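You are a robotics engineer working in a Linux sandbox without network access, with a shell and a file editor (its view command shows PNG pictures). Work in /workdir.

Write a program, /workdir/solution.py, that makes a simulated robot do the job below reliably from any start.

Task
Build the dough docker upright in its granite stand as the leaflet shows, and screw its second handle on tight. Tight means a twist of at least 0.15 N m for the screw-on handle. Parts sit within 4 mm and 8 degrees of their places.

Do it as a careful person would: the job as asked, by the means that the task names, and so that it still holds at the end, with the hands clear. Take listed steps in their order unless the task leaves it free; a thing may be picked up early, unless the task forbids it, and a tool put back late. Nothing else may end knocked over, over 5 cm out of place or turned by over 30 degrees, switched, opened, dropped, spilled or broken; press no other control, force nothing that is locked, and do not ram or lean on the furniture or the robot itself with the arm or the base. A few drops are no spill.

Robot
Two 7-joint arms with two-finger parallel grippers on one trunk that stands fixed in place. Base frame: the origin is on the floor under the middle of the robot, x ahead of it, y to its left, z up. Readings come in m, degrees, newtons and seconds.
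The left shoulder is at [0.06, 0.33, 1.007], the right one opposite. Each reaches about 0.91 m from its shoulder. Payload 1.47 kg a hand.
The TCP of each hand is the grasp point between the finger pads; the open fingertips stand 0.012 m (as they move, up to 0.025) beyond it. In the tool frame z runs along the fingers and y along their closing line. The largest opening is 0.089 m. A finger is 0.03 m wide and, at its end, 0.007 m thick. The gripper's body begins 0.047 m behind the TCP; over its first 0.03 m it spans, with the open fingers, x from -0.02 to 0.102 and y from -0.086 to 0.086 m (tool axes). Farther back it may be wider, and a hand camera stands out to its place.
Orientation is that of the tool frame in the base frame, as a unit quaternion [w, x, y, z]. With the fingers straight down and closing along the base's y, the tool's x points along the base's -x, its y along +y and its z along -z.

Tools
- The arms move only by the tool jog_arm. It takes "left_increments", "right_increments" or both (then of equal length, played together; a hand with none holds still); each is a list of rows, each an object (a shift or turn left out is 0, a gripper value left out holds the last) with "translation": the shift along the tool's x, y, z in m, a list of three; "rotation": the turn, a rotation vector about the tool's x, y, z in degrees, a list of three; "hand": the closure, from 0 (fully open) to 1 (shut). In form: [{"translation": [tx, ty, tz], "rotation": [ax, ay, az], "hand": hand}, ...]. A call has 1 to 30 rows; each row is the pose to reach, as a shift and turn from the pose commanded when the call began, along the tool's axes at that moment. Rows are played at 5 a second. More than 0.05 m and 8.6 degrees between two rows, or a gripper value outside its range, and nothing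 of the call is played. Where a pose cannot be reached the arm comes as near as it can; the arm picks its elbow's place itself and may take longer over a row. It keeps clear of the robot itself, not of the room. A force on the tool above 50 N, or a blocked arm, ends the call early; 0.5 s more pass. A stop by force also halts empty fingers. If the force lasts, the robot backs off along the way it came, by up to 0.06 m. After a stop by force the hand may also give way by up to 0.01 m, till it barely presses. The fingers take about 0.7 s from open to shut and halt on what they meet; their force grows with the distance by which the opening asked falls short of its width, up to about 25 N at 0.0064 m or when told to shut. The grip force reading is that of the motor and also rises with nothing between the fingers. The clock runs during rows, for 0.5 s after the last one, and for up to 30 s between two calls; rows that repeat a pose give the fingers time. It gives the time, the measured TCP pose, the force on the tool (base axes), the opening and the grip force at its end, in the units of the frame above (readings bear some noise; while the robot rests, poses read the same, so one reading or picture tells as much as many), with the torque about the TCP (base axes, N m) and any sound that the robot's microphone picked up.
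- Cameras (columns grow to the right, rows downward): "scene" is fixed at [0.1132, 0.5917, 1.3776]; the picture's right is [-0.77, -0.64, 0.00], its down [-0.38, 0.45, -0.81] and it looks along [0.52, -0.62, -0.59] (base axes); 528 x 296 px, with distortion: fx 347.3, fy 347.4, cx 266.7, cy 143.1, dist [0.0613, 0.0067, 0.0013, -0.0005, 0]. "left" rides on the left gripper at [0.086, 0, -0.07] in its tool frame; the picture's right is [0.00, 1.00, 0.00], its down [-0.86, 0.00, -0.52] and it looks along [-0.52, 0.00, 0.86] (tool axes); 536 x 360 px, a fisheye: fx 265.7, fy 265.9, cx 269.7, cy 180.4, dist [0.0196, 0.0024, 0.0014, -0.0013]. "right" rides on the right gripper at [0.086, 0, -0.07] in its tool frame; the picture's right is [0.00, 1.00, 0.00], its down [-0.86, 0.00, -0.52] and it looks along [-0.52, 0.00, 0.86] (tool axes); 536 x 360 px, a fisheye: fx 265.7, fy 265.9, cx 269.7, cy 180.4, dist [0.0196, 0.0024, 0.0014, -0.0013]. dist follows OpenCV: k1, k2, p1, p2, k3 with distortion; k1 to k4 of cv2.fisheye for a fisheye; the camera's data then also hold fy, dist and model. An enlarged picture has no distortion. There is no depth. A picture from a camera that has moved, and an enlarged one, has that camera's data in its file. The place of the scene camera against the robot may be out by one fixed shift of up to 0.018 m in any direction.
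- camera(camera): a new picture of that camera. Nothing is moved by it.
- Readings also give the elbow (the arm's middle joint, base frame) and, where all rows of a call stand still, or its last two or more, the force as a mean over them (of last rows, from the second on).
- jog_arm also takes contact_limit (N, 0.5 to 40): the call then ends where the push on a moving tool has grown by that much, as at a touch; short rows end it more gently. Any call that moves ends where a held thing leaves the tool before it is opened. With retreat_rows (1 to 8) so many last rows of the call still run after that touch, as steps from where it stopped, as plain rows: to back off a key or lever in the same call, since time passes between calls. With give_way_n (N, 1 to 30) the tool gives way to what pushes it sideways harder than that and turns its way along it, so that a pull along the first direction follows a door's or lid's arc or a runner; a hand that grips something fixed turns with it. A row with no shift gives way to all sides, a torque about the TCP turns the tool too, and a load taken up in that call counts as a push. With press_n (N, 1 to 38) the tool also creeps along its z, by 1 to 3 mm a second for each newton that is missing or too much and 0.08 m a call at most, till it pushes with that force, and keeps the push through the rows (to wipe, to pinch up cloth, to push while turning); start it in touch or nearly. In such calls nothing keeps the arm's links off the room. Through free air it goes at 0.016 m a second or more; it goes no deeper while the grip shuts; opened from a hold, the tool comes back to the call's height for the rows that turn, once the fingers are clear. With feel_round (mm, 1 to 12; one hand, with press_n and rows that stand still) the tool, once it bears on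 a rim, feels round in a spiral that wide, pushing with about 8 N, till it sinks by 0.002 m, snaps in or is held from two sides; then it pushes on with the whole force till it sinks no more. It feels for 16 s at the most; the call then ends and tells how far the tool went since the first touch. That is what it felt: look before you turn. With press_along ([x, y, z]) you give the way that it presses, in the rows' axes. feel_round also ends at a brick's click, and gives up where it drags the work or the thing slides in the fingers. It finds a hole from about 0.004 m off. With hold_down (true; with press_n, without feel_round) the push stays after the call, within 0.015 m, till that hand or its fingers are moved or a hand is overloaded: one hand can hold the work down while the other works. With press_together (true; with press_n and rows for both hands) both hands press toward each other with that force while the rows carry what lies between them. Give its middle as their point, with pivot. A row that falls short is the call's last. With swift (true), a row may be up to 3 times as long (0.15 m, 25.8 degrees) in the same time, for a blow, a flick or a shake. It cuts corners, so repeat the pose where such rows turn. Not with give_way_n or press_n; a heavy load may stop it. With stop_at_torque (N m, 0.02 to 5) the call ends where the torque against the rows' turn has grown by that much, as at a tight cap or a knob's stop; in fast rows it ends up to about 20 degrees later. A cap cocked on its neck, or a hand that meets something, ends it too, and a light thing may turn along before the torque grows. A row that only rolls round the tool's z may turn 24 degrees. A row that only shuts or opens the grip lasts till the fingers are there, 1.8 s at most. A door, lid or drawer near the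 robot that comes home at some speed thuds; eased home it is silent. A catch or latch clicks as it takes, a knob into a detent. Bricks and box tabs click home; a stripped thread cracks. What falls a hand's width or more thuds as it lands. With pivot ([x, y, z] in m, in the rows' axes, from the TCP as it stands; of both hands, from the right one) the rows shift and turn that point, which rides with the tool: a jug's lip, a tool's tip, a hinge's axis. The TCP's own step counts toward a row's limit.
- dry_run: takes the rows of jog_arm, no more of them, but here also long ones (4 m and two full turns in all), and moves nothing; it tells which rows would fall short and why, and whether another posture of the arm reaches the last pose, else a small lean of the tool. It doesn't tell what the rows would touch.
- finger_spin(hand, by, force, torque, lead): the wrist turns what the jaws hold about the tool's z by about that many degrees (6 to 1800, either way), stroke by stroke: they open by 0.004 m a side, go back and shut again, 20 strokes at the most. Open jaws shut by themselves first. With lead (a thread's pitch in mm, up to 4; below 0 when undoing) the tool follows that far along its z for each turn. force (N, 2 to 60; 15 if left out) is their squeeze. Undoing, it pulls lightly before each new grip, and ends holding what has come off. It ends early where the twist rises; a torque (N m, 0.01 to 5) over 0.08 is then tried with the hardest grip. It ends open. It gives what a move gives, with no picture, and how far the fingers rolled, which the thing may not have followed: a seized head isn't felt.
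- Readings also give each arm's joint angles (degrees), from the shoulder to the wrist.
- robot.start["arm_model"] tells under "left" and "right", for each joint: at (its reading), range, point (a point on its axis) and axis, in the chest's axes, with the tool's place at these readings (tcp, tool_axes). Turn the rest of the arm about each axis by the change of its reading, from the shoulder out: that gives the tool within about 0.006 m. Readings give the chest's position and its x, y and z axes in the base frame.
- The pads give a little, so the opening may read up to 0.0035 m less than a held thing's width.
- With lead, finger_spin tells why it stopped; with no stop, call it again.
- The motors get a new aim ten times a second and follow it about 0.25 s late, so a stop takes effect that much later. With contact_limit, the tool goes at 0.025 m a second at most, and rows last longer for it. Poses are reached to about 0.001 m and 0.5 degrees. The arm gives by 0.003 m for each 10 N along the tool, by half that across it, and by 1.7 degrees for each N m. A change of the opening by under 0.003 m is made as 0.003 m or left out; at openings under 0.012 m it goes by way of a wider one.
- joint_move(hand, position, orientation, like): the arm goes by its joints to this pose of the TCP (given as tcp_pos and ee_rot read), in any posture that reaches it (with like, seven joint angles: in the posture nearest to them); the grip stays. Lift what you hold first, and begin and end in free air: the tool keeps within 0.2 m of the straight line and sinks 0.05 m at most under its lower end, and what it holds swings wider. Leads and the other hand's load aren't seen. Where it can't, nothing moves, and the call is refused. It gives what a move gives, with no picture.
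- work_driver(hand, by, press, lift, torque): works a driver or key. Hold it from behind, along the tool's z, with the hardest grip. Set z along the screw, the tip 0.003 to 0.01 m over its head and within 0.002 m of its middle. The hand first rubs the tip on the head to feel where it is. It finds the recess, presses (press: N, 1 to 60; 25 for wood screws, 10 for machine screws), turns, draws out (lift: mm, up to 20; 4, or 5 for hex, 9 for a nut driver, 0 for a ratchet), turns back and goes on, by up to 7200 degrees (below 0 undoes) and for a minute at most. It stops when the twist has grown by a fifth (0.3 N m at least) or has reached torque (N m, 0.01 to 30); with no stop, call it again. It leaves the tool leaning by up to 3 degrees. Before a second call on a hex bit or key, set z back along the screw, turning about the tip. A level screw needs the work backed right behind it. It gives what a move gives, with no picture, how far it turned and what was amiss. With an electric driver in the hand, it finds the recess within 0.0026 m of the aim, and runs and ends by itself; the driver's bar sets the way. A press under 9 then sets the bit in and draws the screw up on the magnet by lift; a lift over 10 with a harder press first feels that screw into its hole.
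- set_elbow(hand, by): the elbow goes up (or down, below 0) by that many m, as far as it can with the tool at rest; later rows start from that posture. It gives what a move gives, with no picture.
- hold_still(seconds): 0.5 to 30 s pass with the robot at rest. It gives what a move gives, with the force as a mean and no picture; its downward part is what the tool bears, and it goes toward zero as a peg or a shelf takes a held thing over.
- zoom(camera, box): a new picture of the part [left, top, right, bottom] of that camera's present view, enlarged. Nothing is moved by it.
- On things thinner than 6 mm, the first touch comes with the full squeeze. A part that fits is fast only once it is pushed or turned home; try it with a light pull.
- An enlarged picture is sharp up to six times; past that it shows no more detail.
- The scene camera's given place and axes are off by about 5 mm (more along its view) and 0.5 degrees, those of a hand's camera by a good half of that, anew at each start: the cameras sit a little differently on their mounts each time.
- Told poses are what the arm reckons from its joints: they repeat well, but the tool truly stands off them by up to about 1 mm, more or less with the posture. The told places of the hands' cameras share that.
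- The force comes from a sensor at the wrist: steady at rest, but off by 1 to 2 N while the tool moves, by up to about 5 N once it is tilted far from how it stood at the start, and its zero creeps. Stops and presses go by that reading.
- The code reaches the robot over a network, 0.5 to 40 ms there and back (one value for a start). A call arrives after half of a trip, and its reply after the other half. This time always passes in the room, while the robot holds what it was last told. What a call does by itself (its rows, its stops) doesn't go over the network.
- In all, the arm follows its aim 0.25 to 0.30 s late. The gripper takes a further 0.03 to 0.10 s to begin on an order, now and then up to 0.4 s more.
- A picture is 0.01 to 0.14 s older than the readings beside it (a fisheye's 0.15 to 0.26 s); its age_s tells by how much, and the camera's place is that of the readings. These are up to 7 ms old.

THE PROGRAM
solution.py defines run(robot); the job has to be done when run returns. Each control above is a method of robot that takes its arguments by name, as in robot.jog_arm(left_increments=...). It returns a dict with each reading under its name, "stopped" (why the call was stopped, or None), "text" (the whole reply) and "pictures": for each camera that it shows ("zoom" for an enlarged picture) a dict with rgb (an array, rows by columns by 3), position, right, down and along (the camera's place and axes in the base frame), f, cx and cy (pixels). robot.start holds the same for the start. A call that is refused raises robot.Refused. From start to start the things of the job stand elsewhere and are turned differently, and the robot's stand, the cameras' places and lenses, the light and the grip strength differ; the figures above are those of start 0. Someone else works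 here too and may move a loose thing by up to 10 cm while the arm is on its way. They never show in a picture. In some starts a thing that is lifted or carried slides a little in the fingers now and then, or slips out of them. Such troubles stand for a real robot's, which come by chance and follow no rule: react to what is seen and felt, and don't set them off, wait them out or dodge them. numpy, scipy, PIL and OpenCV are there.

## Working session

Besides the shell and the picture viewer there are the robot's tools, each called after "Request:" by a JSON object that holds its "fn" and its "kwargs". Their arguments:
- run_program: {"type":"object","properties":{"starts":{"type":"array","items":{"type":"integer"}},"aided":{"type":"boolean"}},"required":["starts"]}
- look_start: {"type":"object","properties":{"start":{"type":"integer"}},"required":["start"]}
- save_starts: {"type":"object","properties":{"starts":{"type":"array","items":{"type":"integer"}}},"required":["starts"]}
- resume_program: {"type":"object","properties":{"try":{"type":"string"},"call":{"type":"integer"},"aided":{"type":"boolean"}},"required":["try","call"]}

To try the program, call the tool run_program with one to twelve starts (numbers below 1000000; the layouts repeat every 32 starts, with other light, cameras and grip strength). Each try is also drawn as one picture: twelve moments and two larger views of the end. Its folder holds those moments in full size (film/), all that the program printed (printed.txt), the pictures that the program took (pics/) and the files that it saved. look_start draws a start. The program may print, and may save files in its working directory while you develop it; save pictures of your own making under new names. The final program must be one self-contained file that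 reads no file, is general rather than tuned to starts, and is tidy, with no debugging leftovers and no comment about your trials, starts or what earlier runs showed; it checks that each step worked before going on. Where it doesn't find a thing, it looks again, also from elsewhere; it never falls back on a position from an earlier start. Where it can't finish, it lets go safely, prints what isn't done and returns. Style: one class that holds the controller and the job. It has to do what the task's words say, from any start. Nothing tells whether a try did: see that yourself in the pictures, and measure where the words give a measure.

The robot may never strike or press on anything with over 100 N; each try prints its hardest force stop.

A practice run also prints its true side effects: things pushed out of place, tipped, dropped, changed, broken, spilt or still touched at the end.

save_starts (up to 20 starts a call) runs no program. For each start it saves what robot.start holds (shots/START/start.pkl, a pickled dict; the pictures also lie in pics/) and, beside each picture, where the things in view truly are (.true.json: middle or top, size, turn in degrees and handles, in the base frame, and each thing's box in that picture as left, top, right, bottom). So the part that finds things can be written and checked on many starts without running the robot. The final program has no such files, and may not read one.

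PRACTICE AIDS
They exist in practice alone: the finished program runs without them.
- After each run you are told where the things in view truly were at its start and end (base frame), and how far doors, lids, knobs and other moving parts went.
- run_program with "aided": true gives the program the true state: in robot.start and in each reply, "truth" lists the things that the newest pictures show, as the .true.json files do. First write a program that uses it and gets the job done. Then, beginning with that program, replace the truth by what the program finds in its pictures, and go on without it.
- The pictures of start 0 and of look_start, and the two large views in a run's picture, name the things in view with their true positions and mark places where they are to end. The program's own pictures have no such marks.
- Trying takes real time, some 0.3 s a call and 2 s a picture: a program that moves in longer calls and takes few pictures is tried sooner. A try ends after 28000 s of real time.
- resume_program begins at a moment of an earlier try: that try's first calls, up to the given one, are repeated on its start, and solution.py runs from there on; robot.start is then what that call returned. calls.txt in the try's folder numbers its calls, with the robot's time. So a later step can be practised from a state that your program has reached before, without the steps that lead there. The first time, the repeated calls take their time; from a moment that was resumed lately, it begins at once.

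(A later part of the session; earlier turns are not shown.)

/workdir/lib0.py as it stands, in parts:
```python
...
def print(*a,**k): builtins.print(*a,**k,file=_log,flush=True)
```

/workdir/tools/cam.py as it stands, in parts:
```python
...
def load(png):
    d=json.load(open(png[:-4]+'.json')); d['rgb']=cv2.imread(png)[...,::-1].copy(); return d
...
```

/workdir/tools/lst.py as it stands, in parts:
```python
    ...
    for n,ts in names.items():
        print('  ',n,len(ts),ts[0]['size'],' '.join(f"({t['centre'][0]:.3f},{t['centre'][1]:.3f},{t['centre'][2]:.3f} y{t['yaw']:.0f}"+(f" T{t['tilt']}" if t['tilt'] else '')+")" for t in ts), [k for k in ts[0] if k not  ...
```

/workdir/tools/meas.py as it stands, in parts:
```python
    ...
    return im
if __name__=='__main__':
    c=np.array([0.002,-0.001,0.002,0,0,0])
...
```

View /workdir/out/m.png

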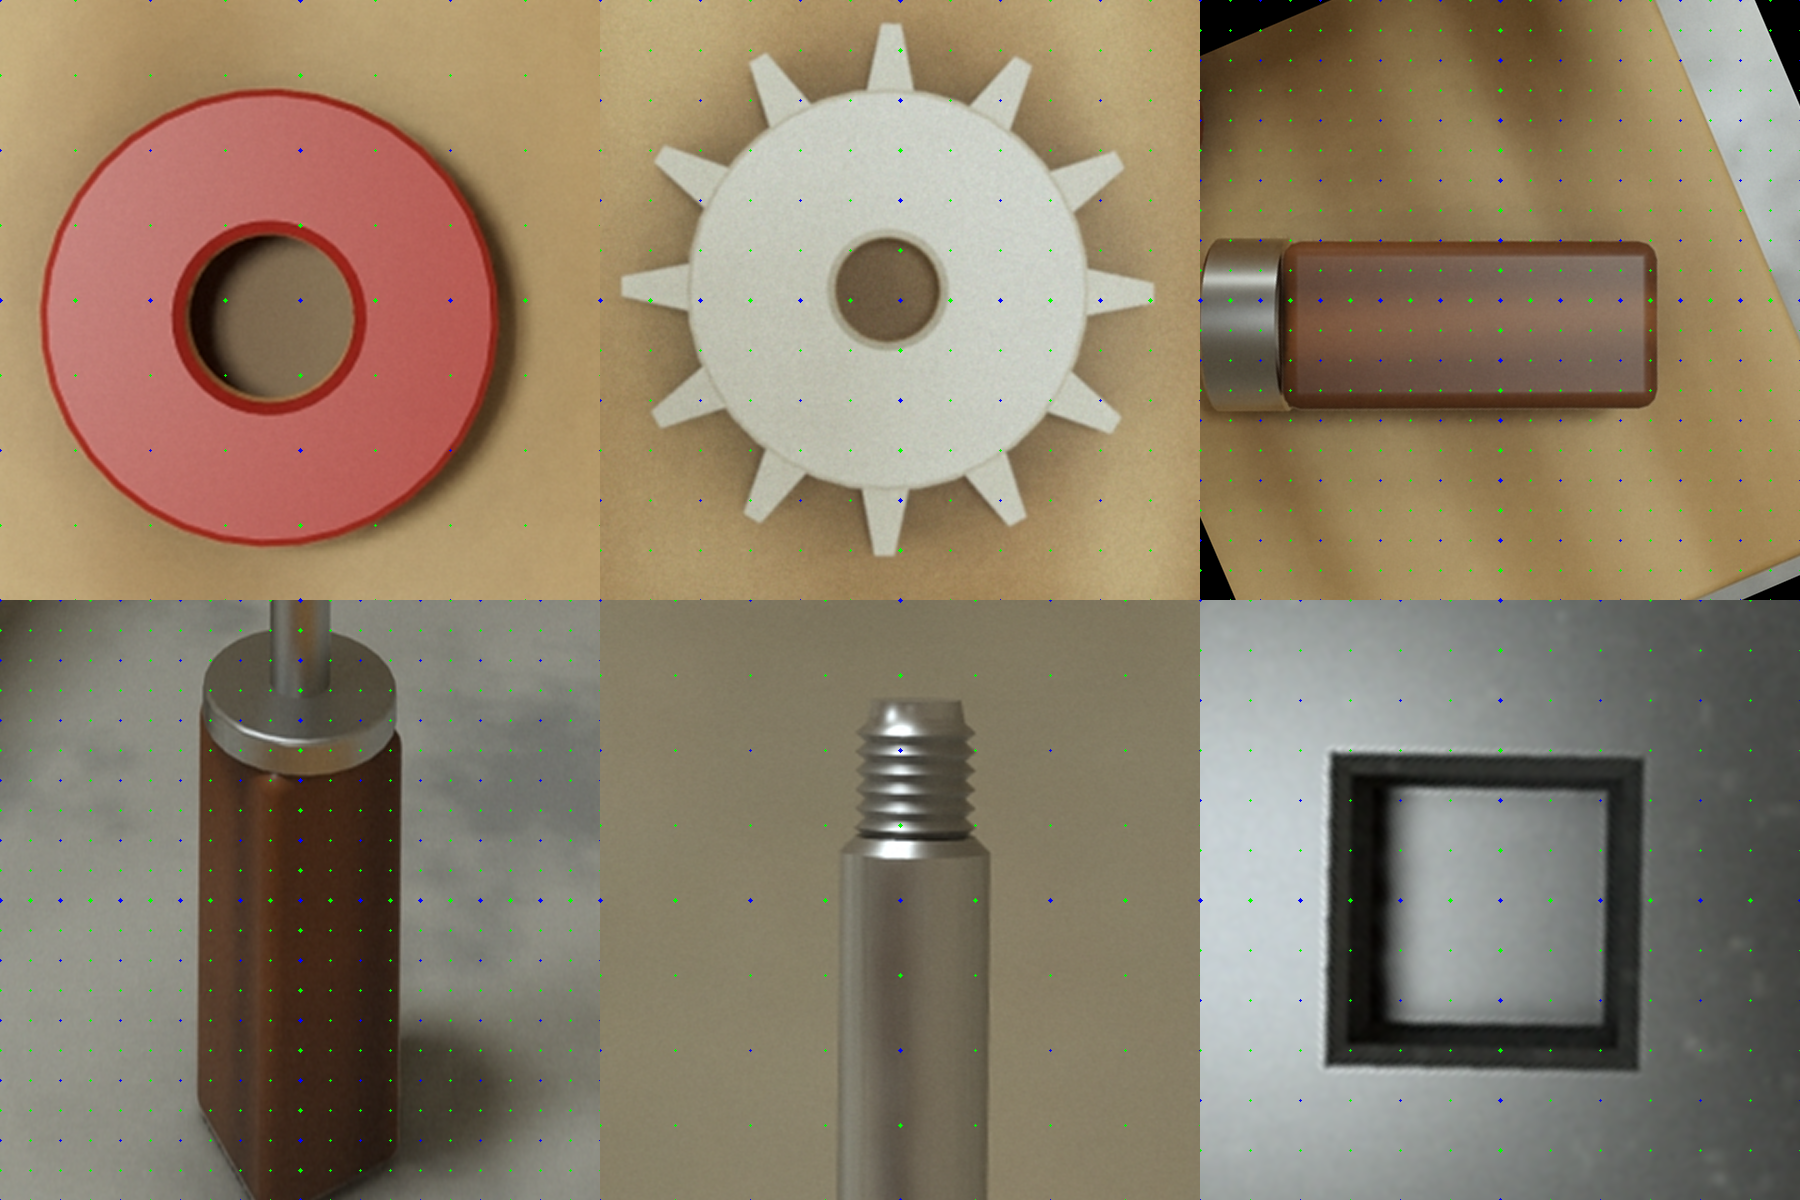

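```bash
cd /workdir
mkdir -p src; cat > src/geo.py <<'E'
from types import SimpleNamespace as Record

import cv2
import numpy as np
from scipy.spatial.transform import Rotation

MM = 1e-3
UP = np.array([0.0, 0.0, 1.0])


# ---------------------------------------------------------------- geometry
def unit(v):
    return v / (np.linalg.norm(v, axis=-1, keepdims=True) + 1e-12)


def frame(place=(0, 0, 0), turn=(0, 0, 0)):
    """A 4 x 4 pose from a place and a rotation vector in degrees."""
    pose = np.eye(4)
    pose[:3, :3] = Rotation.from_rotvec(turn, degrees=True).as_matrix()
    pose[:3, 3] = place
    return pose


def spin(degrees):
    return frame(turn=(0, 0, degrees))


def shifted(pose, by):
    pose = np.array(pose)
    pose[..., :3, 3] += by
    return pose


def apply(pose, points):
    return points @ np.swapaxes(pose[..., :3, :3], -1, -2) + (pose[..., None, :3, 3] if pose.ndim > 2 else pose[:3, 3])


def angle(a, b):
    return np.degrees(np.arccos(np.clip(np.sum(unit(a) * unit(b), axis=-1), -1, 1)))


def grid(*axes):
    return np.stack(np.meshgrid(*axes, indexing="ij"), -1).reshape(-1, len(axes)).astype(float)


def polyline(corners, step):
    """Points along a line through the corners, and its direction at each: rows of six."""
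    rows = []
    for a, b in zip(np.array(corners[:-1], float), np.array(corners[1:], float)):
        count = max(1, round(np.linalg.norm(b - a) / step))
        rows += [np.r_[a + (b - a) * (i + 0.5) / count, unit(b - a)] for i in range(count)]
    return np.array(rows)


def rim(half, z, square=False, count=32):
    """A level circle or square round the z axis, as rows of point and direction."""
    if square:
        return polyline([(x * half, y * half, z) for x, y in ((1, 1), (-1, 1), (-1, -1), (1, -1), (1, 1))], 8 * half / count)
    a = np.arange(count) * 2 * np.pi / count
    return np.stack([half * np.cos(a), half * np.sin(a), 0 * a + z, -np.sin(a), np.cos(a), 0 * a], 1)


def spiked_rim(z):
    """The top outline of a spiked wheel."""
    tooth = polyline([(0.0199, -0.0023, z), (0.0267, -0.0011, z), (0.0267, 0.0011, z), (0.0199, 0.0023, z),
                      (0.0184, 0.0080, z)], 0.003)
    tooth[-2:, :2] = unit(tooth[-2:, :2]) * 0.02
    return np.vstack([np.c_[apply(spin(a), tooth[:, :3]), apply(spin(a), tooth[:, 3:])] for a in range(0, 360, 30)])


def depth_outside(solids, points):
    """Signed distance to a stack of prisms (z from, z to, half width, corner radius)."""
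    best = np.inf
    for z0, z1, half, corner in solids:
        q = np.abs(points[..., :2]) - (half - corner)
        side = np.linalg.norm(np.maximum(q, 0), axis=-1) + np.minimum(q.max(-1), 0) - corner
        best = np.minimum(best, np.maximum(side, np.maximum(z0 - points[..., 2], points[..., 2] - z1)))
    return best


def visible_edges(shape, eye):
    """The edges of a shape that an eye (in the shape's frame) sees."""
    rows = [shape.edges]
    for z0, z1, half, corner in shape.solids if shape.sides else ():
        away = np.hypot(eye[0], eye[1])
        for side in (-1, 1) if away > 1.5 * half else ():
            a = np.arctan2(eye[1], eye[0]) + side * np.arccos(half / away)
            out = np.array([np.cos(a), np.sin(a)])
            x, y = np.sign(out) * (half - corner) + corner * out
            z = np.linspace(z0, z1, int(np.clip((z1 - z0) / 0.003, 3, 20)) + 2)[1:-1]
            rows.append(np.c_[grid([x], [y], z), np.tile(UP, (len(z), 1))])
    rows = np.vstack(rows)
    steps = np.array([1.5, 3, 6, 10, 15, 21, 28, 38, 50, 65, 85])[:, None, None] * MM
    on_way = rows[:, :3] + unit(eye - rows[:, :3]) * steps
    return rows[depth_outside(shape.solids, on_way).min(0) > -0.35 * MM]


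def project(view, points):
    """Pixels of points in the base frame."""
    local = (points - view.pose[:3, 3]) @ view.pose[:3, :3]
    if view.dist is None:
        flat = local[..., :2] / np.maximum(local[..., 2:], 1e-3)
    else:
        a = np.arctan2(np.linalg.norm(local[..., :2], axis=-1), local[..., 2])
        flat = unit(local[..., :2]) * (a * np.polyval(np.r_[view.dist[::-1], 1], a * a))[..., None]
    return flat * view.focal + view.centre


def sample(image, pixels):
    """An image's values at any array of pixels; zero outside it."""
    flat = pixels.reshape(-1, 2).astype(np.float32)
    padded = np.pad(flat, ((0, -len(flat) % 512), (0, 0))).reshape(-1, 512, 2)
    values = cv2.remap(image, padded, None, cv2.INTER_LINEAR)
    return values.reshape(-1, *image.shape[2:])[:len(flat)].reshape(pixels.shape[:-1] + image.shape[2:])


def contrast(view, pixels, normals, blur=1.0):
    """How strongly the colour changes across the given directions, less the change along them."""
    if blur not in view.slopes:
        smooth = cv2.GaussianBlur(view.rgb, (0, 0), blur)
        gx, gy = (cv2.Sobel(smooth, cv2.CV_32F, d, 1 - d) * (blur / 8) for d in (1, 0))
        view.slopes[blur] = np.dstack([(gx * gx - gy * gy).sum(2), 2 * (gx * gy).sum(2)]) * view.clear[..., None]
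    slope = sample(view.slopes[blur], pixels)
    nx, ny = normals[..., 0], normals[..., 1]
    return np.sqrt(np.maximum(slope[..., 0] * (nx * nx - ny * ny) + slope[..., 1] * 2 * nx * ny, 0))


def drawn_edges(view, shape, pose):
    """A shape's visible edges in a view: own-frame points, pixels, normals, and pixels a metre."""
    rows = visible_edges(shape, apply(np.linalg.inv(pose), view.pose[:3, 3]))
    pixels = project(view, apply(pose, rows[:, :3]))
    along = unit(project(view, apply(pose, rows[:, :3] + rows[:, 3:] * 1e-4)) - pixels)
    keep = sample(view.clear, pixels) > 0.5
    scale = view.focal[0] / np.linalg.norm(apply(pose, shape.middle) - view.pose[:3, 3])
    return rows[keep, :3], pixels[keep], np.c_[-along[:, 1], along[:, 0]][keep], scale


def nearest_edges(view, pixels, normals, reach):
    """For each pixel: how far along its normal the likeliest edge lies, and how distinct that is."""
    steps = np.arange(-np.ceil(reach), np.ceil(reach) + 1)
    found = contrast(view, pixels[:, None] + normals[:, None] * steps[:, None], normals[:, None])
    before, here, after = found[:, :-2], found[:, 1:-1], found[:, 2:]
    worth = here / (here + 6) * ((here >= before) & (here > after)) * np.exp(-(steps[1:-1] / reach) ** 2)
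    best = (np.arange(len(pixels)), worth.argmax(1))
    fraction = 0.5 * (after - before)[best] / np.maximum((2 * here - before - after)[best], 1e-6)
    return steps[1:-1][best[1]] + np.clip(fraction, -0.5, 0.5), (here / (here + 3) * (worth > 0))[best]


def nudged(pose, middle, change):
    """The pose shifted (m) and turned (degrees) about the shape's middle, in base axes."""
    about = apply(pose, middle)
    return frame(about + change[:3], change[3:]) @ shifted(pose, -about)


def fit(views, shape, start, slack, reach):
    """Lay a shape's edges on those in the views. Slack is the prior spread of the six freedoms.

    Returns the pose and the share of the edges that were found."""
    change, slack, support = np.zeros(6), np.array(slack, float), 0.0
    probes = np.diag([1e-4] * 3 + [0.1] * 3)
    for shrink in (1, 0.8, 0.6, 0.45, 0.3, 0.2, 0.1, 0):
        pose = nudged(start, shape.middle, change)
        varied = np.array([nudged(start, shape.middle, change + p) for p in probes])
        rows, marks = [], []
        for view in views:
            points, pixels, normals, scale = drawn_edges(view, shape, pose)
            if len(points) < 8:
                continue
            width = max(2.5, 0.7 * MM * scale, reach * shrink * scale)
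            offset, distinct = nearest_edges(view, pixels, normals, width)
            moves = ((project(view, apply(varied, points)) - pixels) * normals).sum(-1).T / probes.diagonal()
            noise = max(0.7, 0.2 * MM * scale)
            rows.append(np.c_[moves / noise, offset / noise, distinct, 0 * offset + 0.4 * width / noise])
            marks.append(distinct * np.exp(-0.5 * (offset / (1.5 * noise)) ** 2))
        if not rows:
            return start, 0.0
        rows, step = np.vstack(rows), np.zeros(6)
        moves, (offset, distinct, spread) = rows[:, :6], rows[:, 6:].T
        for _ in range(3):
            weight = 0.3 * distinct ** 2 / (1 + ((offset - moves @ step) / spread) ** 2) ** 2
            step = np.linalg.solve(moves.T * weight @ moves + np.diag(slack ** -2),
                                   moves.T * weight @ offset - change / slack ** 2)
        change, support = change + step, float(np.concatenate(marks).mean())
    return nudged(start, shape.middle, change), support


def shape_of(name, solids, marks=(), sides=True, **more):
    """A rigid thing: prisms stacked along its z axis, with the edges that a camera can find."""
    edges = list(marks)
    for z0, z1, half, corner in solids if sides else ():
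        square = corner < half
        inset = 0.3 * corner if square else 0.15 * MM
        count = int(np.clip(half / 0.0004, 8, 48)) // 4 * 4
        edges += [rim(half - inset, z, square, count) for z in (z0 + inset, z1 - inset)]
    top = max(s[1] for s in solids)
    return Record(name=name, solids=solids, edges=np.vstack(edges), sides=sides, length=top,
                  middle=np.array([0, 0, (solids[0][0] + solids[0][1]) / 2]), **more)


WHEEL = shape_of("spiked wheel", [(0, 0.009, 0.0267, 0.0267)], [spiked_rim(0.009), rim(0.0054, 0.0087, count=24)], sides=False)
SPACER = shape_of("red spacer", [(0, 0.009, 0.015, 0.015)], [rim(0.0058, 0.0087, count=24)])
COLLAR = shape_of("steel collar", [(0, 0.009, 0.016, 0.016)], [rim(0.0060, 0.0088, count=24)])
STAND = shape_of("granite stand", [(0, 0.042, 0.06, 0)], [rim(0.0154, 0.042, True)])
HANDLE = shape_of("screw-on handle", [(0.012, 0.072, 0.013, 0.002), (0, 0.012, 0.014, 0.014)])
AXLE = shape_of("axle", [(0, 0.066, 0.013, 0.002), (0.066, 0.072, 0.016, 0.016), (0.072, 0.201, 0.005, 0.005), (0.201, 0.211, 0.0036, 0.0036)])
E
cat > tools/off.py <<'E'
import sys,pickle,json,glob; sys.path[:0]=['/workdir/src','/workdir/tools']
from geo import *
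def mkview(p,c=np.zeros(6)):
    C=np.array([p['right'],p['down'],p['along']],float).T; u,_,vt=np.linalg.svd(C); T=np.eye(4); T[:3,:3]=u@vt; T[:3,3]=p['position']
    clear=np.zeros(p['rgb'].shape[:2],np.float32); clear[4:-4,4:-4]=1
    return Record(rgb=p['rgb'].astype(np.float32),told=T,pose=T@frame(c[:3],c[3:]),focal=np.array([p['f'],p.get('fy',p['f'])]),centre=np.array([p['cx'],p['cy']])-OFF,dist=np.array(p['dist']) if p.get('model')=='fisheye' else None,clear=clear,slopes={})
OFF=0.0
def draw(view,items,sc=1):
    im=cv2.resize(np.clip(view.rgb,0,255).astype(np.uint8)[...,::-1],None,fx=sc,fy=sc,interpolation=cv2.INTER_CUBIC).copy()
    for shape,pose in items:
        for u in drawn_edges(view,shape,pose)[1]:
            cv2.circle(im,tuple(int(round(16*((a+0.5)*sc-0.5))) for a in u),16,(0,255,0),-1,shift=4)
    return im
def tile(ims,cols,out='/workdir/out/m.png',size=None):
    if size: ims=[cv2.resize(i,(size,int(size*i.shape[0]/i.shape[1])),interpolation=cv2.INTER_AREA) for i in ims]
    h=max(i.shape[0] for i in ims); w=max(i.shape[1] for i in ims); rows=(len(ims)+cols-1)//cols
    M=np.zeros((rows*h,cols*w,3),np.uint8)
    for k,i in enumerate(ims):
        r,c=divmod(k,cols); M[r*h:r*h+i.shape[0],c*w:c*w+i.shape[1]]=i
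    cv2.imwrite(out,M)
def truth(s):
    seen={}
    for f in glob.glob(f'/workdir/shots/{s%32}/pics/*.true.json'):
        for t in json.load(open(f))['things']: seen[(t['name'],tuple(t['centre']))]=t
    return list(seen.values())
E
cat > tools/cal2.py <<'E'
from off import *
from scipy.optimize import least_squares
def calib(pics,things,verbose=True):
    c=np.zeros(6); poses=[T.copy() for _,T in things]
    for reach in (0.006,0.004,0.002,0.0012,0.001,0.001):
        views=[mkview(p,c) for p in pics]; obs=[]
        for k,(sh,_) in enumerate(things):
            for i,v in enumerate(views):
                if len(drawn_edges(v,sh,poses[k])[0])<0.5*len(sh.edges): continue
                T,s=fit([v],sh,poses[k],[0.004,0.004,0.0005,0.3,0.3,3],reach)
                if s<0.4: continue
                pts,px,n,sc=drawn_edges(v,sh,T); off,d=nearest_edges(v,px,n,2.5); ok=d>0.5
                obs.append((i,k,pts[ok],(px+n*off[:,None])[ok],n[ok]))
        def res(x):
            r=[]
            for i,k,pts,px,n in obs:
                v=views[i]; v.pose=v.told@frame(x[:3]*1e-3,x[3:6]); y=x[6+4*k:10+4*k]
                T=nudged(poses[k],things[k][0].middle,np.r_[y[:3]*1e-3,0,0,y[3]])
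                r.append(((project(v,apply(T,pts))-px)*n).sum(1))
            r.append(x[6:]*0.05)
            return np.concatenate(r)
        x=least_squares(res,np.r_[c[:3]*1e3,c[3:],np.zeros(4*len(things))],loss='soft_l1').x
        c=np.r_[x[:3]*1e-3,x[3:6]]
        poses=[nudged(poses[k],things[k][0].middle,np.r_[x[6+4*k:9+4*k]*1e-3,0,0,x[9+4*k]]) for k in range(len(things))]
    print(len(obs),'med px',np.median(np.abs(res(x))).round(2),x[:6].round(2))
    used={o[1] for o in obs}
    if verbose: print('  pos-truth',[((poses[k]-things[k][1])[:3,3]*1e3).round(1).tolist() for k in used])
    return c,poses
def things_of(s):
    out=[]
    for t in truth(s):
        sh={x.name:x for x in (WHEEL,SPACER,COLLAR,STAND)}.get(t['name'])
        if sh and not t['tilt']: out.append((sh,frame([*t['centre'][:2],t['foot_top_z'][0]],(0,0,t['yaw']))))
    return out
if __name__=='__main__':
    m=pickle.load(open(sys.argv[1],'rb')); cal={}; th=things_of(int(sys.argv[2])); ims=[]
    for h in ('right','left'):
        pics=[e['pic'] for e in m if e['h']==h and e['tag']=='ba']
        cal[h],poses=calib(pics,th); calib(pics[::2],th,0); calib(pics[1::2],th,0)
        ims+=[draw(mkview(p,cal[h]),[(a[0],T) for a,T in zip(th,poses)]) for p in pics[3:5]]
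    pickle.dump(cal,open(sys.argv[1].replace('meta','cal'),'wb')); tile(ims,4,size=450)
E
time python3 tools/cal2.py runs/007_start13/meta.pkl 13
```

```text
43 med px 0.34 [ 4.   -1.68  5.87 -0.12 -0.22  0.16]
  pos-truth [[-1.8, 0.6, 1.2], [1.6, 3.0, 0.7], [0.1, 2.4, 0.6], [-0.6, 0.3, 1.3], [-1.0, 3.7, 0.9]]
23 med px 0.39 [ 3.4  -1.77  6.57 -0.15 -0.14 -0.07]
20 med px 0.31 [ 4.5  -1.27  6.3  -0.03 -0.29  0.54]
24 med px 0.32 [-0.32  1.85  8.07  0.12  0.28  0.03]
  pos-truth [[-6.4, -7.5, -2.7], [0.5, 0.5, -2.1], [0.1, -6.6, -2.8]]
15 med px 0.27 [ 0.25  0.84  8.95 -0.04  0.2  -0.15]
9 med px 0.3 [0.06 2.3  7.51 0.17 0.18 1.55]
real	8m44.551s
user	11m3.964s
sys	0m2.751s
```

```bash
cd /workdir; python3 - <<'E'
s=open('src/geo.py').read()
s=s.replace('''def shape_of(''','''def search(views, shape, poses, shifts, step):
    """How well the edges match for each of the poses at each of the shifts, which lie a step apart."""
    marks = np.zeros((len(poses), len(shifts)))
    for i, pose in enumerate(poses):
        counted = 0
        for view in views:
            points, _, normals, scale = drawn_edges(view, shape, pose)
            every = len(points) // 80 + 1
            if len(points) >= 8:
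                pixels = project(view, apply(pose, points[::every]) + shifts[:, None])
                found = contrast(view, pixels, normals[::every], float(np.clip(round(0.5 * step * scale), 1, 8)))
                marks[i] += (found / (found + 8)).mean(1) * len(points)
                counted += len(points)
        marks[i] /= max(counted, 1)
    return marks


def shape_of(''')
open('src/geo.py','w').write(s)
E
cat > tools/cal2.py <<'E'
import os; os.environ['OMP_NUM_THREADS']='1'; os.environ['OPENBLAS_NUM_THREADS']='1'
from off import *
def calib(pics,things,verbose=True,c0=None):
    c=np.zeros(6) if c0 is None else c0.copy(); poses=[T.copy() for _,T in things]
    views=[mkview(p,c) for p in pics]
    for it,reach in enumerate((0.002,0.002,0.0012,0.001)):
        obs=[]
        for v in views: v.pose=v.told@frame(c[:3],c[3:])
        for k,(sh,_) in enumerate(things):
            for i,v in enumerate(views):
                px=project(v,apply(poses[k],sh.edges[:,:3]))
                if (sample(v.clear,px)>0.5).mean()<0.8: continue
                T=poses[k]
                if it<2:
                    a=np.arange(-10,11,1.5)*MM; sf=grid(a,a,[0]); T=shifted(T,sf[search([v],sh,[T],sf,0.0015)[0].argmax()])
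                T,s=fit([v],sh,T,[0.004,0.004,0.003,0.3,0.3,3],reach)
                if s<0.4: continue
                pts,px,n,sc=drawn_edges(v,sh,T); off,d=nearest_edges(v,px,n,2.5); ok=(d>0.5)&(np.abs(off)<1.5)
                obs.append((i,k,pts[ok],(px+n*off[:,None])[ok],n[ok]))
        N=6+4*len(things)
        for _ in range(4):
            H=np.eye(N)*1e-3; g=np.zeros(N); allr=[]
            for i,k,pts,px,n in obs:
                v=views[i]
                def r(x):
                    v.pose=v.told@frame(c[:3]+x[:3]*MM,c[3:]+x[3:6]); T=nudged(poses[k],things[k][0].middle,np.r_[x[6:9]*MM,0,0,x[9]])
                    return ((project(v,apply(T,pts))-px)*n).sum(1)
                r0=r(np.zeros(10)); J=np.array([(r(e*0.01)-r0)/0.01 for e in np.eye(10)]).T; w=1/(1+(r0/(3 if it==0 else 1))**2)
                idx=np.r_[0:6,6+4*k:10+4*k]; H[np.ix_(idx,idx)]+=J.T*w@J; g[idx]-=J.T*w@r0; allr.append(r0)
            x=np.linalg.solve(H,g); c=c+np.r_[x[:3]*MM,x[3:6]]
            poses=[nudged(poses[k],things[k][0].middle,np.r_[x[6+4*k:9+4*k]*MM,0,0,x[9+4*k]]) for k in range(len(things))]
    print(len(obs),'med px',np.median(np.abs(np.concatenate(allr))).round(2),(c[:3]/MM).round(2),c[3:].round(2))
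    used={o[1] for o in obs}
    if verbose: print('  pos-truth',[(things[k][0].name[:3],((poses[k]-things[k][1])[:3,3]*1e3).round(1).tolist()) for k in used])
    return c,poses
def things_of(s):
    out=[]
    for t in truth(s):
        sh={x.name:x for x in (WHEEL,SPACER,COLLAR,STAND)}.get(t['name'])
        if sh and not t['tilt']: out.append((sh,frame([*t['centre'][:2],t['foot_top_z'][0]],(0,0,t['yaw']))))
    return out
if __name__=='__main__':
    m=pickle.load(open(sys.argv[1],'rb')); cal={}; th=things_of(int(sys.argv[2])); ims=[]
    for h in ('right','left'):
        pics=[e['pic'] for e in m if e['h']==h and e['tag'] in('ba','spacer','collar','wheel','stand')]
        cal[h],poses=calib(pics,th); calib(pics[::2],th,0,cal[h]); calib(pics[1::2],th,0,cal[h])
        ims+=[draw(mkview(p,cal[h]),[(a[0],T) for a,T in zip(th,poses)]) for p in pics[3:5]]
    pickle.dump(cal,open(sys.argv[1].replace('meta','cal'),'wb')); tile(ims,4,size=450)
E
time python3 tools/cal2.py runs/007_start13/meta.pkl 13
```

```text
47 med px 0.27 [ 3.4  -1.73  4.52] [-0.13 -0.11 -0.5 ]
  pos-truth [('gra', [-0.4, 0.8, -0.6]), ('red', [-0.4, 0.6, 1.1]), ('red', [-0.0, 1.2, 0.9]), ('red', [-0.6, 1.0, 0.6]), ('red', [0.1, 0.4, 1.3]), ('ste', [0.0, 0.5, 0.2])]
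25 med px 0.34 [ 3.6  -1.07  2.78] [-0.04 -0.16 -0.51]
22 med px 0.36 [ 3.51 -1.55  3.77] [-0.08 -0.12 -0.57]
21 med px 0.62 [ 5.13  2.67 -0.23] [ 0.28 -0.67 -0.37]
  pos-truth [('spi', [-14.0, -8.6, 13.4]), ('spi', [0.0, 0.3, -1.5]), ('spi', [-0.7, -1.8, -1.9])]
13 med px 0.49 [7.16 3.48 3.09] [ 0.43 -0.99 -0.39]
9 med px 0.49 [4.14 4.91 4.54] [ 0.71 -0.57 -1.27]
real	0m24.439s
user	0m21.414s
sys	0m1.695s
```

```bash
cd /workdir && ls -la . src tools out runs && cat lib0.py
```

```text
.:
total 56
drwxr-xr-x  9 agent agent 4096 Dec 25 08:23 .
drwxr-xr-x 22 root  root  4096 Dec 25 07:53 ..
-rw-r--r--  1 agent agent 4792 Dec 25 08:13 lib0.py
drwxr-xr-x  2 agent agent 4096 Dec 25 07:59 out
drwxr-xr-x  2 agent agent 4096 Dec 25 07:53 pics
drwxr-xr-x 11 agent agent 4096 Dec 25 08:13 runs
drwxr-xr-x 18 agent agent 4096 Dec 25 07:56 shots
-rw-r--r--  1 agent agent 7714 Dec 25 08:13 solution.py
drwxr-xr-x  2 agent agent 4096 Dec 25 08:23 src
drwxr-xr-x  3 agent agent 4096 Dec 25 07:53 start0
drwxr-xr-x  2 agent agent 4096 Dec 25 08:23 tools

out:
total 17704
drwxr-xr-x 2 agent agent    4096 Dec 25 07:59 .
drwxr-xr-x 9 agent agent    4096 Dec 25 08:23 ..
-rw-r--r-- 1 agent agent 1035983 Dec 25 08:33 m.png
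-rw-r--r-- 1 agent agent 2675358 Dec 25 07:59 m2.png
-rw-r--r-- 1 agent agent 3391809 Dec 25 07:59 m3.png
-rw-r--r-- 1 agent agent 1170564 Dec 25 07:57 s0_left.png
-rw-r--r-- 1 agent agent 1409869 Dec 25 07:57 s0_right.png
-rw-r--r-- 1 agent agent 1131734 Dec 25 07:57 s0_scene.png
-rw-r--r-- 1 agent agent 1264616 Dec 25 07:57 s1_left.png
-rw-r--r-- 1 agent agent 1201729 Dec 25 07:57 s1_right.png
-rw-r--r-- 1 agent agent 1098196 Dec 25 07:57 s1_scene.png
-rw-r--r-- 1 agent agent 1359307 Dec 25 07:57 s2_left.png
-rw-r--r-- 1 agent agent 1142143 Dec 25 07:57 s2_right.png
-rw-r--r-- 1 agent agent 1212805 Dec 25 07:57 s2_scene.png

runs:
total 44
drwxr-xr-x 11 agent agent 4096 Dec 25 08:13 .
drwxr-xr-x  9 agent agent 4096 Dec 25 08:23 ..
drwxr-xr-x  3 agent agent 4096 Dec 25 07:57 002_start1
drwxr-xr-x  4 agent agent 4096 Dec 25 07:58 003_start0
drwxr-xr-x  4 agent agent 4096 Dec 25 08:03 004_start13
drwxr-xr-x  4 agent agent 4096 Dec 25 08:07 005_start13
drwxr-xr-x  4 agent agent 4096 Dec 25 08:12 006_start14
drwxr-xr-x  4 agent agent 4096 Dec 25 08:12 006_start3
drwxr-xr-x  4 agent agent 4096 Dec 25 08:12 006_start6
drwxr-xr-x  4 agent agent 4096 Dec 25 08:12 006_start9
drwxr-xr-x  4 agent agent 4096 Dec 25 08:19 007_start13

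src:
total 20
drwxr-xr-x 2 agent agent  4096 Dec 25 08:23 .
drwxr-xr-x 9 agent agent  4096 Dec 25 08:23 ..
-rw-r--r-- 1 agent agent 10597 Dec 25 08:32 geo.py

tools:
total 48
drwxr-xr-x 2 agent agent 4096 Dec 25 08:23 .
drwxr-xr-x 9 agent agent 4096 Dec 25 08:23 ..
-rw-r--r-- 1 agent agent 2305 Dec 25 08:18 ba.py
-rw-r--r-- 1 agent agent 2965 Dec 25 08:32 cal2.py
-rw-r--r-- 1 agent agent 1360 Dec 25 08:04 cam.py
-rw-r--r-- 1 agent agent  641 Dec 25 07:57 lst.py
-rw-r--r-- 1 agent agent 1407 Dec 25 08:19 meas.py
-rw-r--r-- 1 agent agent  637 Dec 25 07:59 mont.py
-rw-r--r-- 1 agent agent 1577 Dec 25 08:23 off.py
-rw-r--r-- 1 agent agent  724 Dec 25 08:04 orth.py
-rw-r--r-- 1 agent agent 1056 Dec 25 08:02 reach.py
-rw-r--r-- 1 agent agent  514 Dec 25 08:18 show.py
import numpy as np, pickle
from scipy.spatial.transform import Rotation as Rot
def quat2R(q): return Rot.from_quat([q[1],q[2],q[3],q[0]]).as_matrix()
def R2quat(R):
    q=Rot.from_matrix(R).as_quat(); return [float(q[3]),float(q[0]),float(q[1]),float(q[2])]
def toolR(yaw,tilt):
    # yaw: direction of tool x (camera side) in the base frame; tilt: fingers lean toward the camera side
    base=np.array([[1,0,0],[0,-1,0],[0,0,-1.]])
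    return Rot.from_euler('z',yaw,degrees=True).as_matrix()@base@Rot.from_euler('y',tilt,degrees=True).as_matrix()
class X:
    def __init__(s,robot):
        s.r=robot; s.st=dict(robot.start); s.log=[]
    def upd(s,r,tag=''):
        for k,v in r.items():
            if k!='pictures': s.st[k]=v
        return r
    def pose(s,h): return np.array(s.st[h+'_tcp_pos']),quat2R(s.st[h+'_ee_rot'])
    def rows(s,h,p,R,step=0.04,ang=8,hand=None):
        p0,R0=s.pose(h)
        R=R0 if R is None else R
        d=R0.T@(np.array(p)-p0); rv=Rot.from_matrix(R0.T@R).as_rotvec(degrees=True)
        n=max(1,int(np.ceil(max(np.linalg.norm(d)/step,np.linalg.norm(rv)/ang))))
        rows=[{'translation':(d*(i+1)/n).tolist(),'rotation':(rv*(i+1)/n).tolist()} for i in range(n)]
        if hand is not None:
            for r in rows: r['hand']=hand
        return rows
    def move(s,h,p,R=None,step=0.04,ang=8,hand=None,**kw):
        while True:
            rows=s.rows(h,p,R,step,ang,hand)
            r=s.upd(s.r.jog_arm(**{h+'_increments':rows[:30]},**kw))
            if r['stopped']: print('STOP',r['stopped'])
            if len(rows)<=30 or r['stopped']: break
        p1,R1=s.pose(h)
        print('move',h,np.round(p,4),'err',np.round((p1-p)*1000,1),'ang',None if R is None else round(np.degrees(Rot.from_matrix(R1.T@R).magnitude()),2),'q',s.st.get(h+'_joint angles'),'F',s.st[h+'_wrist_force'],'el',s.st[h+'_elbow'],'t',s.st['time'])
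        return r
    def grip(s,h,c,n=2):
        r=s.upd(s.r.jog_arm(**{h+'_increments':[{'hand':c}]*n}))
        print('grip',h,c,r[h+'_grip_width'],r[h+'_grip_force'],r[h+'_wrist_force'],r['stopped'],r['time'])
        return r
    def campose(s,h):
        p,R=s.pose(h)
        return p+R@[0.086,0,-0.07], R@np.array([[0,1,0],[-0.8555,0,-0.5179],[-0.5179,0,0.8555]]).T
    def pix(s,h,P):
        c,C=s.campose(h); k=s.r.start['pictures'][h] if 'pictures' in s.r.start and h in s.r.start['pictures'] else dict(f=265.7,cx=269.7,cy=180.4,dist=[0.02,0,0,0])
        v=C.T@(np.array(P)-c); r=np.hypot(v[0],v[1]); th=np.arctan2(r,v[2]); td=th*(1+k['dist'][0]*th**2)
        return np.array([k['cx'],k['cy']])+k['f']*td*v[:2]/r
    def zoom(s,h,P,z=4):
        u=s.pix(h,P); w,hh=536/z/2,360/z/2
        u=np.clip(u,[w,hh],[536-w,360-hh])
        r=s.r.zoom(camera=h,box=[int(u[0]-w),int(u[1]-hh),int(u[0]+w),int(u[1]+hh)])
        print('zoom',r['text'])
        return r
    def lookfrom(s,h,P,dist,yaw,tilt):
        R=toolR(yaw,tilt); c=np.array(P)-dist*(R@np.array([-0.5179,0,0.8555]))
        return s.move(h,c-R@[0.086,0,-0.07],R)
class Kin:
    def __init__(s,m,chest):
        s.q0=np.radians(m['at']); s.lim=np.radians(m['range']); s.pt=np.array(m['point'])+chest; s.ax=np.array(m['axis']); s.ax/=np.linalg.norm(s.ax,axis=1)[:,None]
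        s.tcp=np.array(m['tcp'])+chest; s.R=np.array(m['tool_axes']).T
    def fk(s,q):
        R=np.eye(3); t=np.zeros(3); pts=[];axs=[]
        for i in range(7):
            p=R@s.pt[i]+t; a=R@s.ax[i]; pts.append(p); axs.append(a)
            Ri=Rot.from_rotvec(a*(q[i]-s.q0[i])).as_matrix(); R=Ri@R; t=Ri@(t-p)+p
        return R@s.tcp+t,R@s.R,np.array(pts),np.array(axs)
    def ik(s,p,R,q,q3=0.0):
        q=np.array(q,float)
        for it in range(100):
            pp,RR,pts,axs=s.fk(q)
            e=np.r_[p-pp,0.3*Rot.from_matrix(R@RR.T).as_rotvec(),0.1*(q3-q[2])]
            J=np.vstack([np.cross(axs,pp-pts).T,0.3*axs.T,0.1*np.eye(7)[2]])
            dq=np.linalg.solve(J.T@J+1e-4*np.eye(7),J.T@e); dq*=min(1,0.3/np.abs(dq).max())
            q=np.clip(q+dq,s.lim[:,0],s.lim[:,1])
            if np.abs(dq).max()<1e-4: break
        return q,np.linalg.norm(e)
def jmove(x,h,p,R,q3=0,seed=None):
    k=Kin(x.r.start['arm_model'][h],np.array(x.r.start['chest position']))
    az=np.arctan2(p[1]-(0.33 if h=='left' else -0.33),p[0]-0.06)
    q,e=k.ik(np.array(p),R,[az*k.ax[0][2],0.3,0,1.4,0,1.1,0] if seed is None else np.radians(seed),np.radians(q3))
    r=x.upd(x.r.joint_move(hand=h,position=list(map(float,p)),orientation=R2quat(R),like=np.degrees(q).tolist()))
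    print('jmove',h,np.round(p,3),'like',np.round(np.degrees(q),1),round(e,4),'got',r[h+'_joint angles'],'err',np.round((x.pose(h)[0]-p)*1000,1),r[h+'_elbow'],r['stopped'],r['time'])
    return r
import builtins
_log=open('log.txt','w')
def print(*a,**k): builtins.print(*a,**k,file=_log,flush=True)
```

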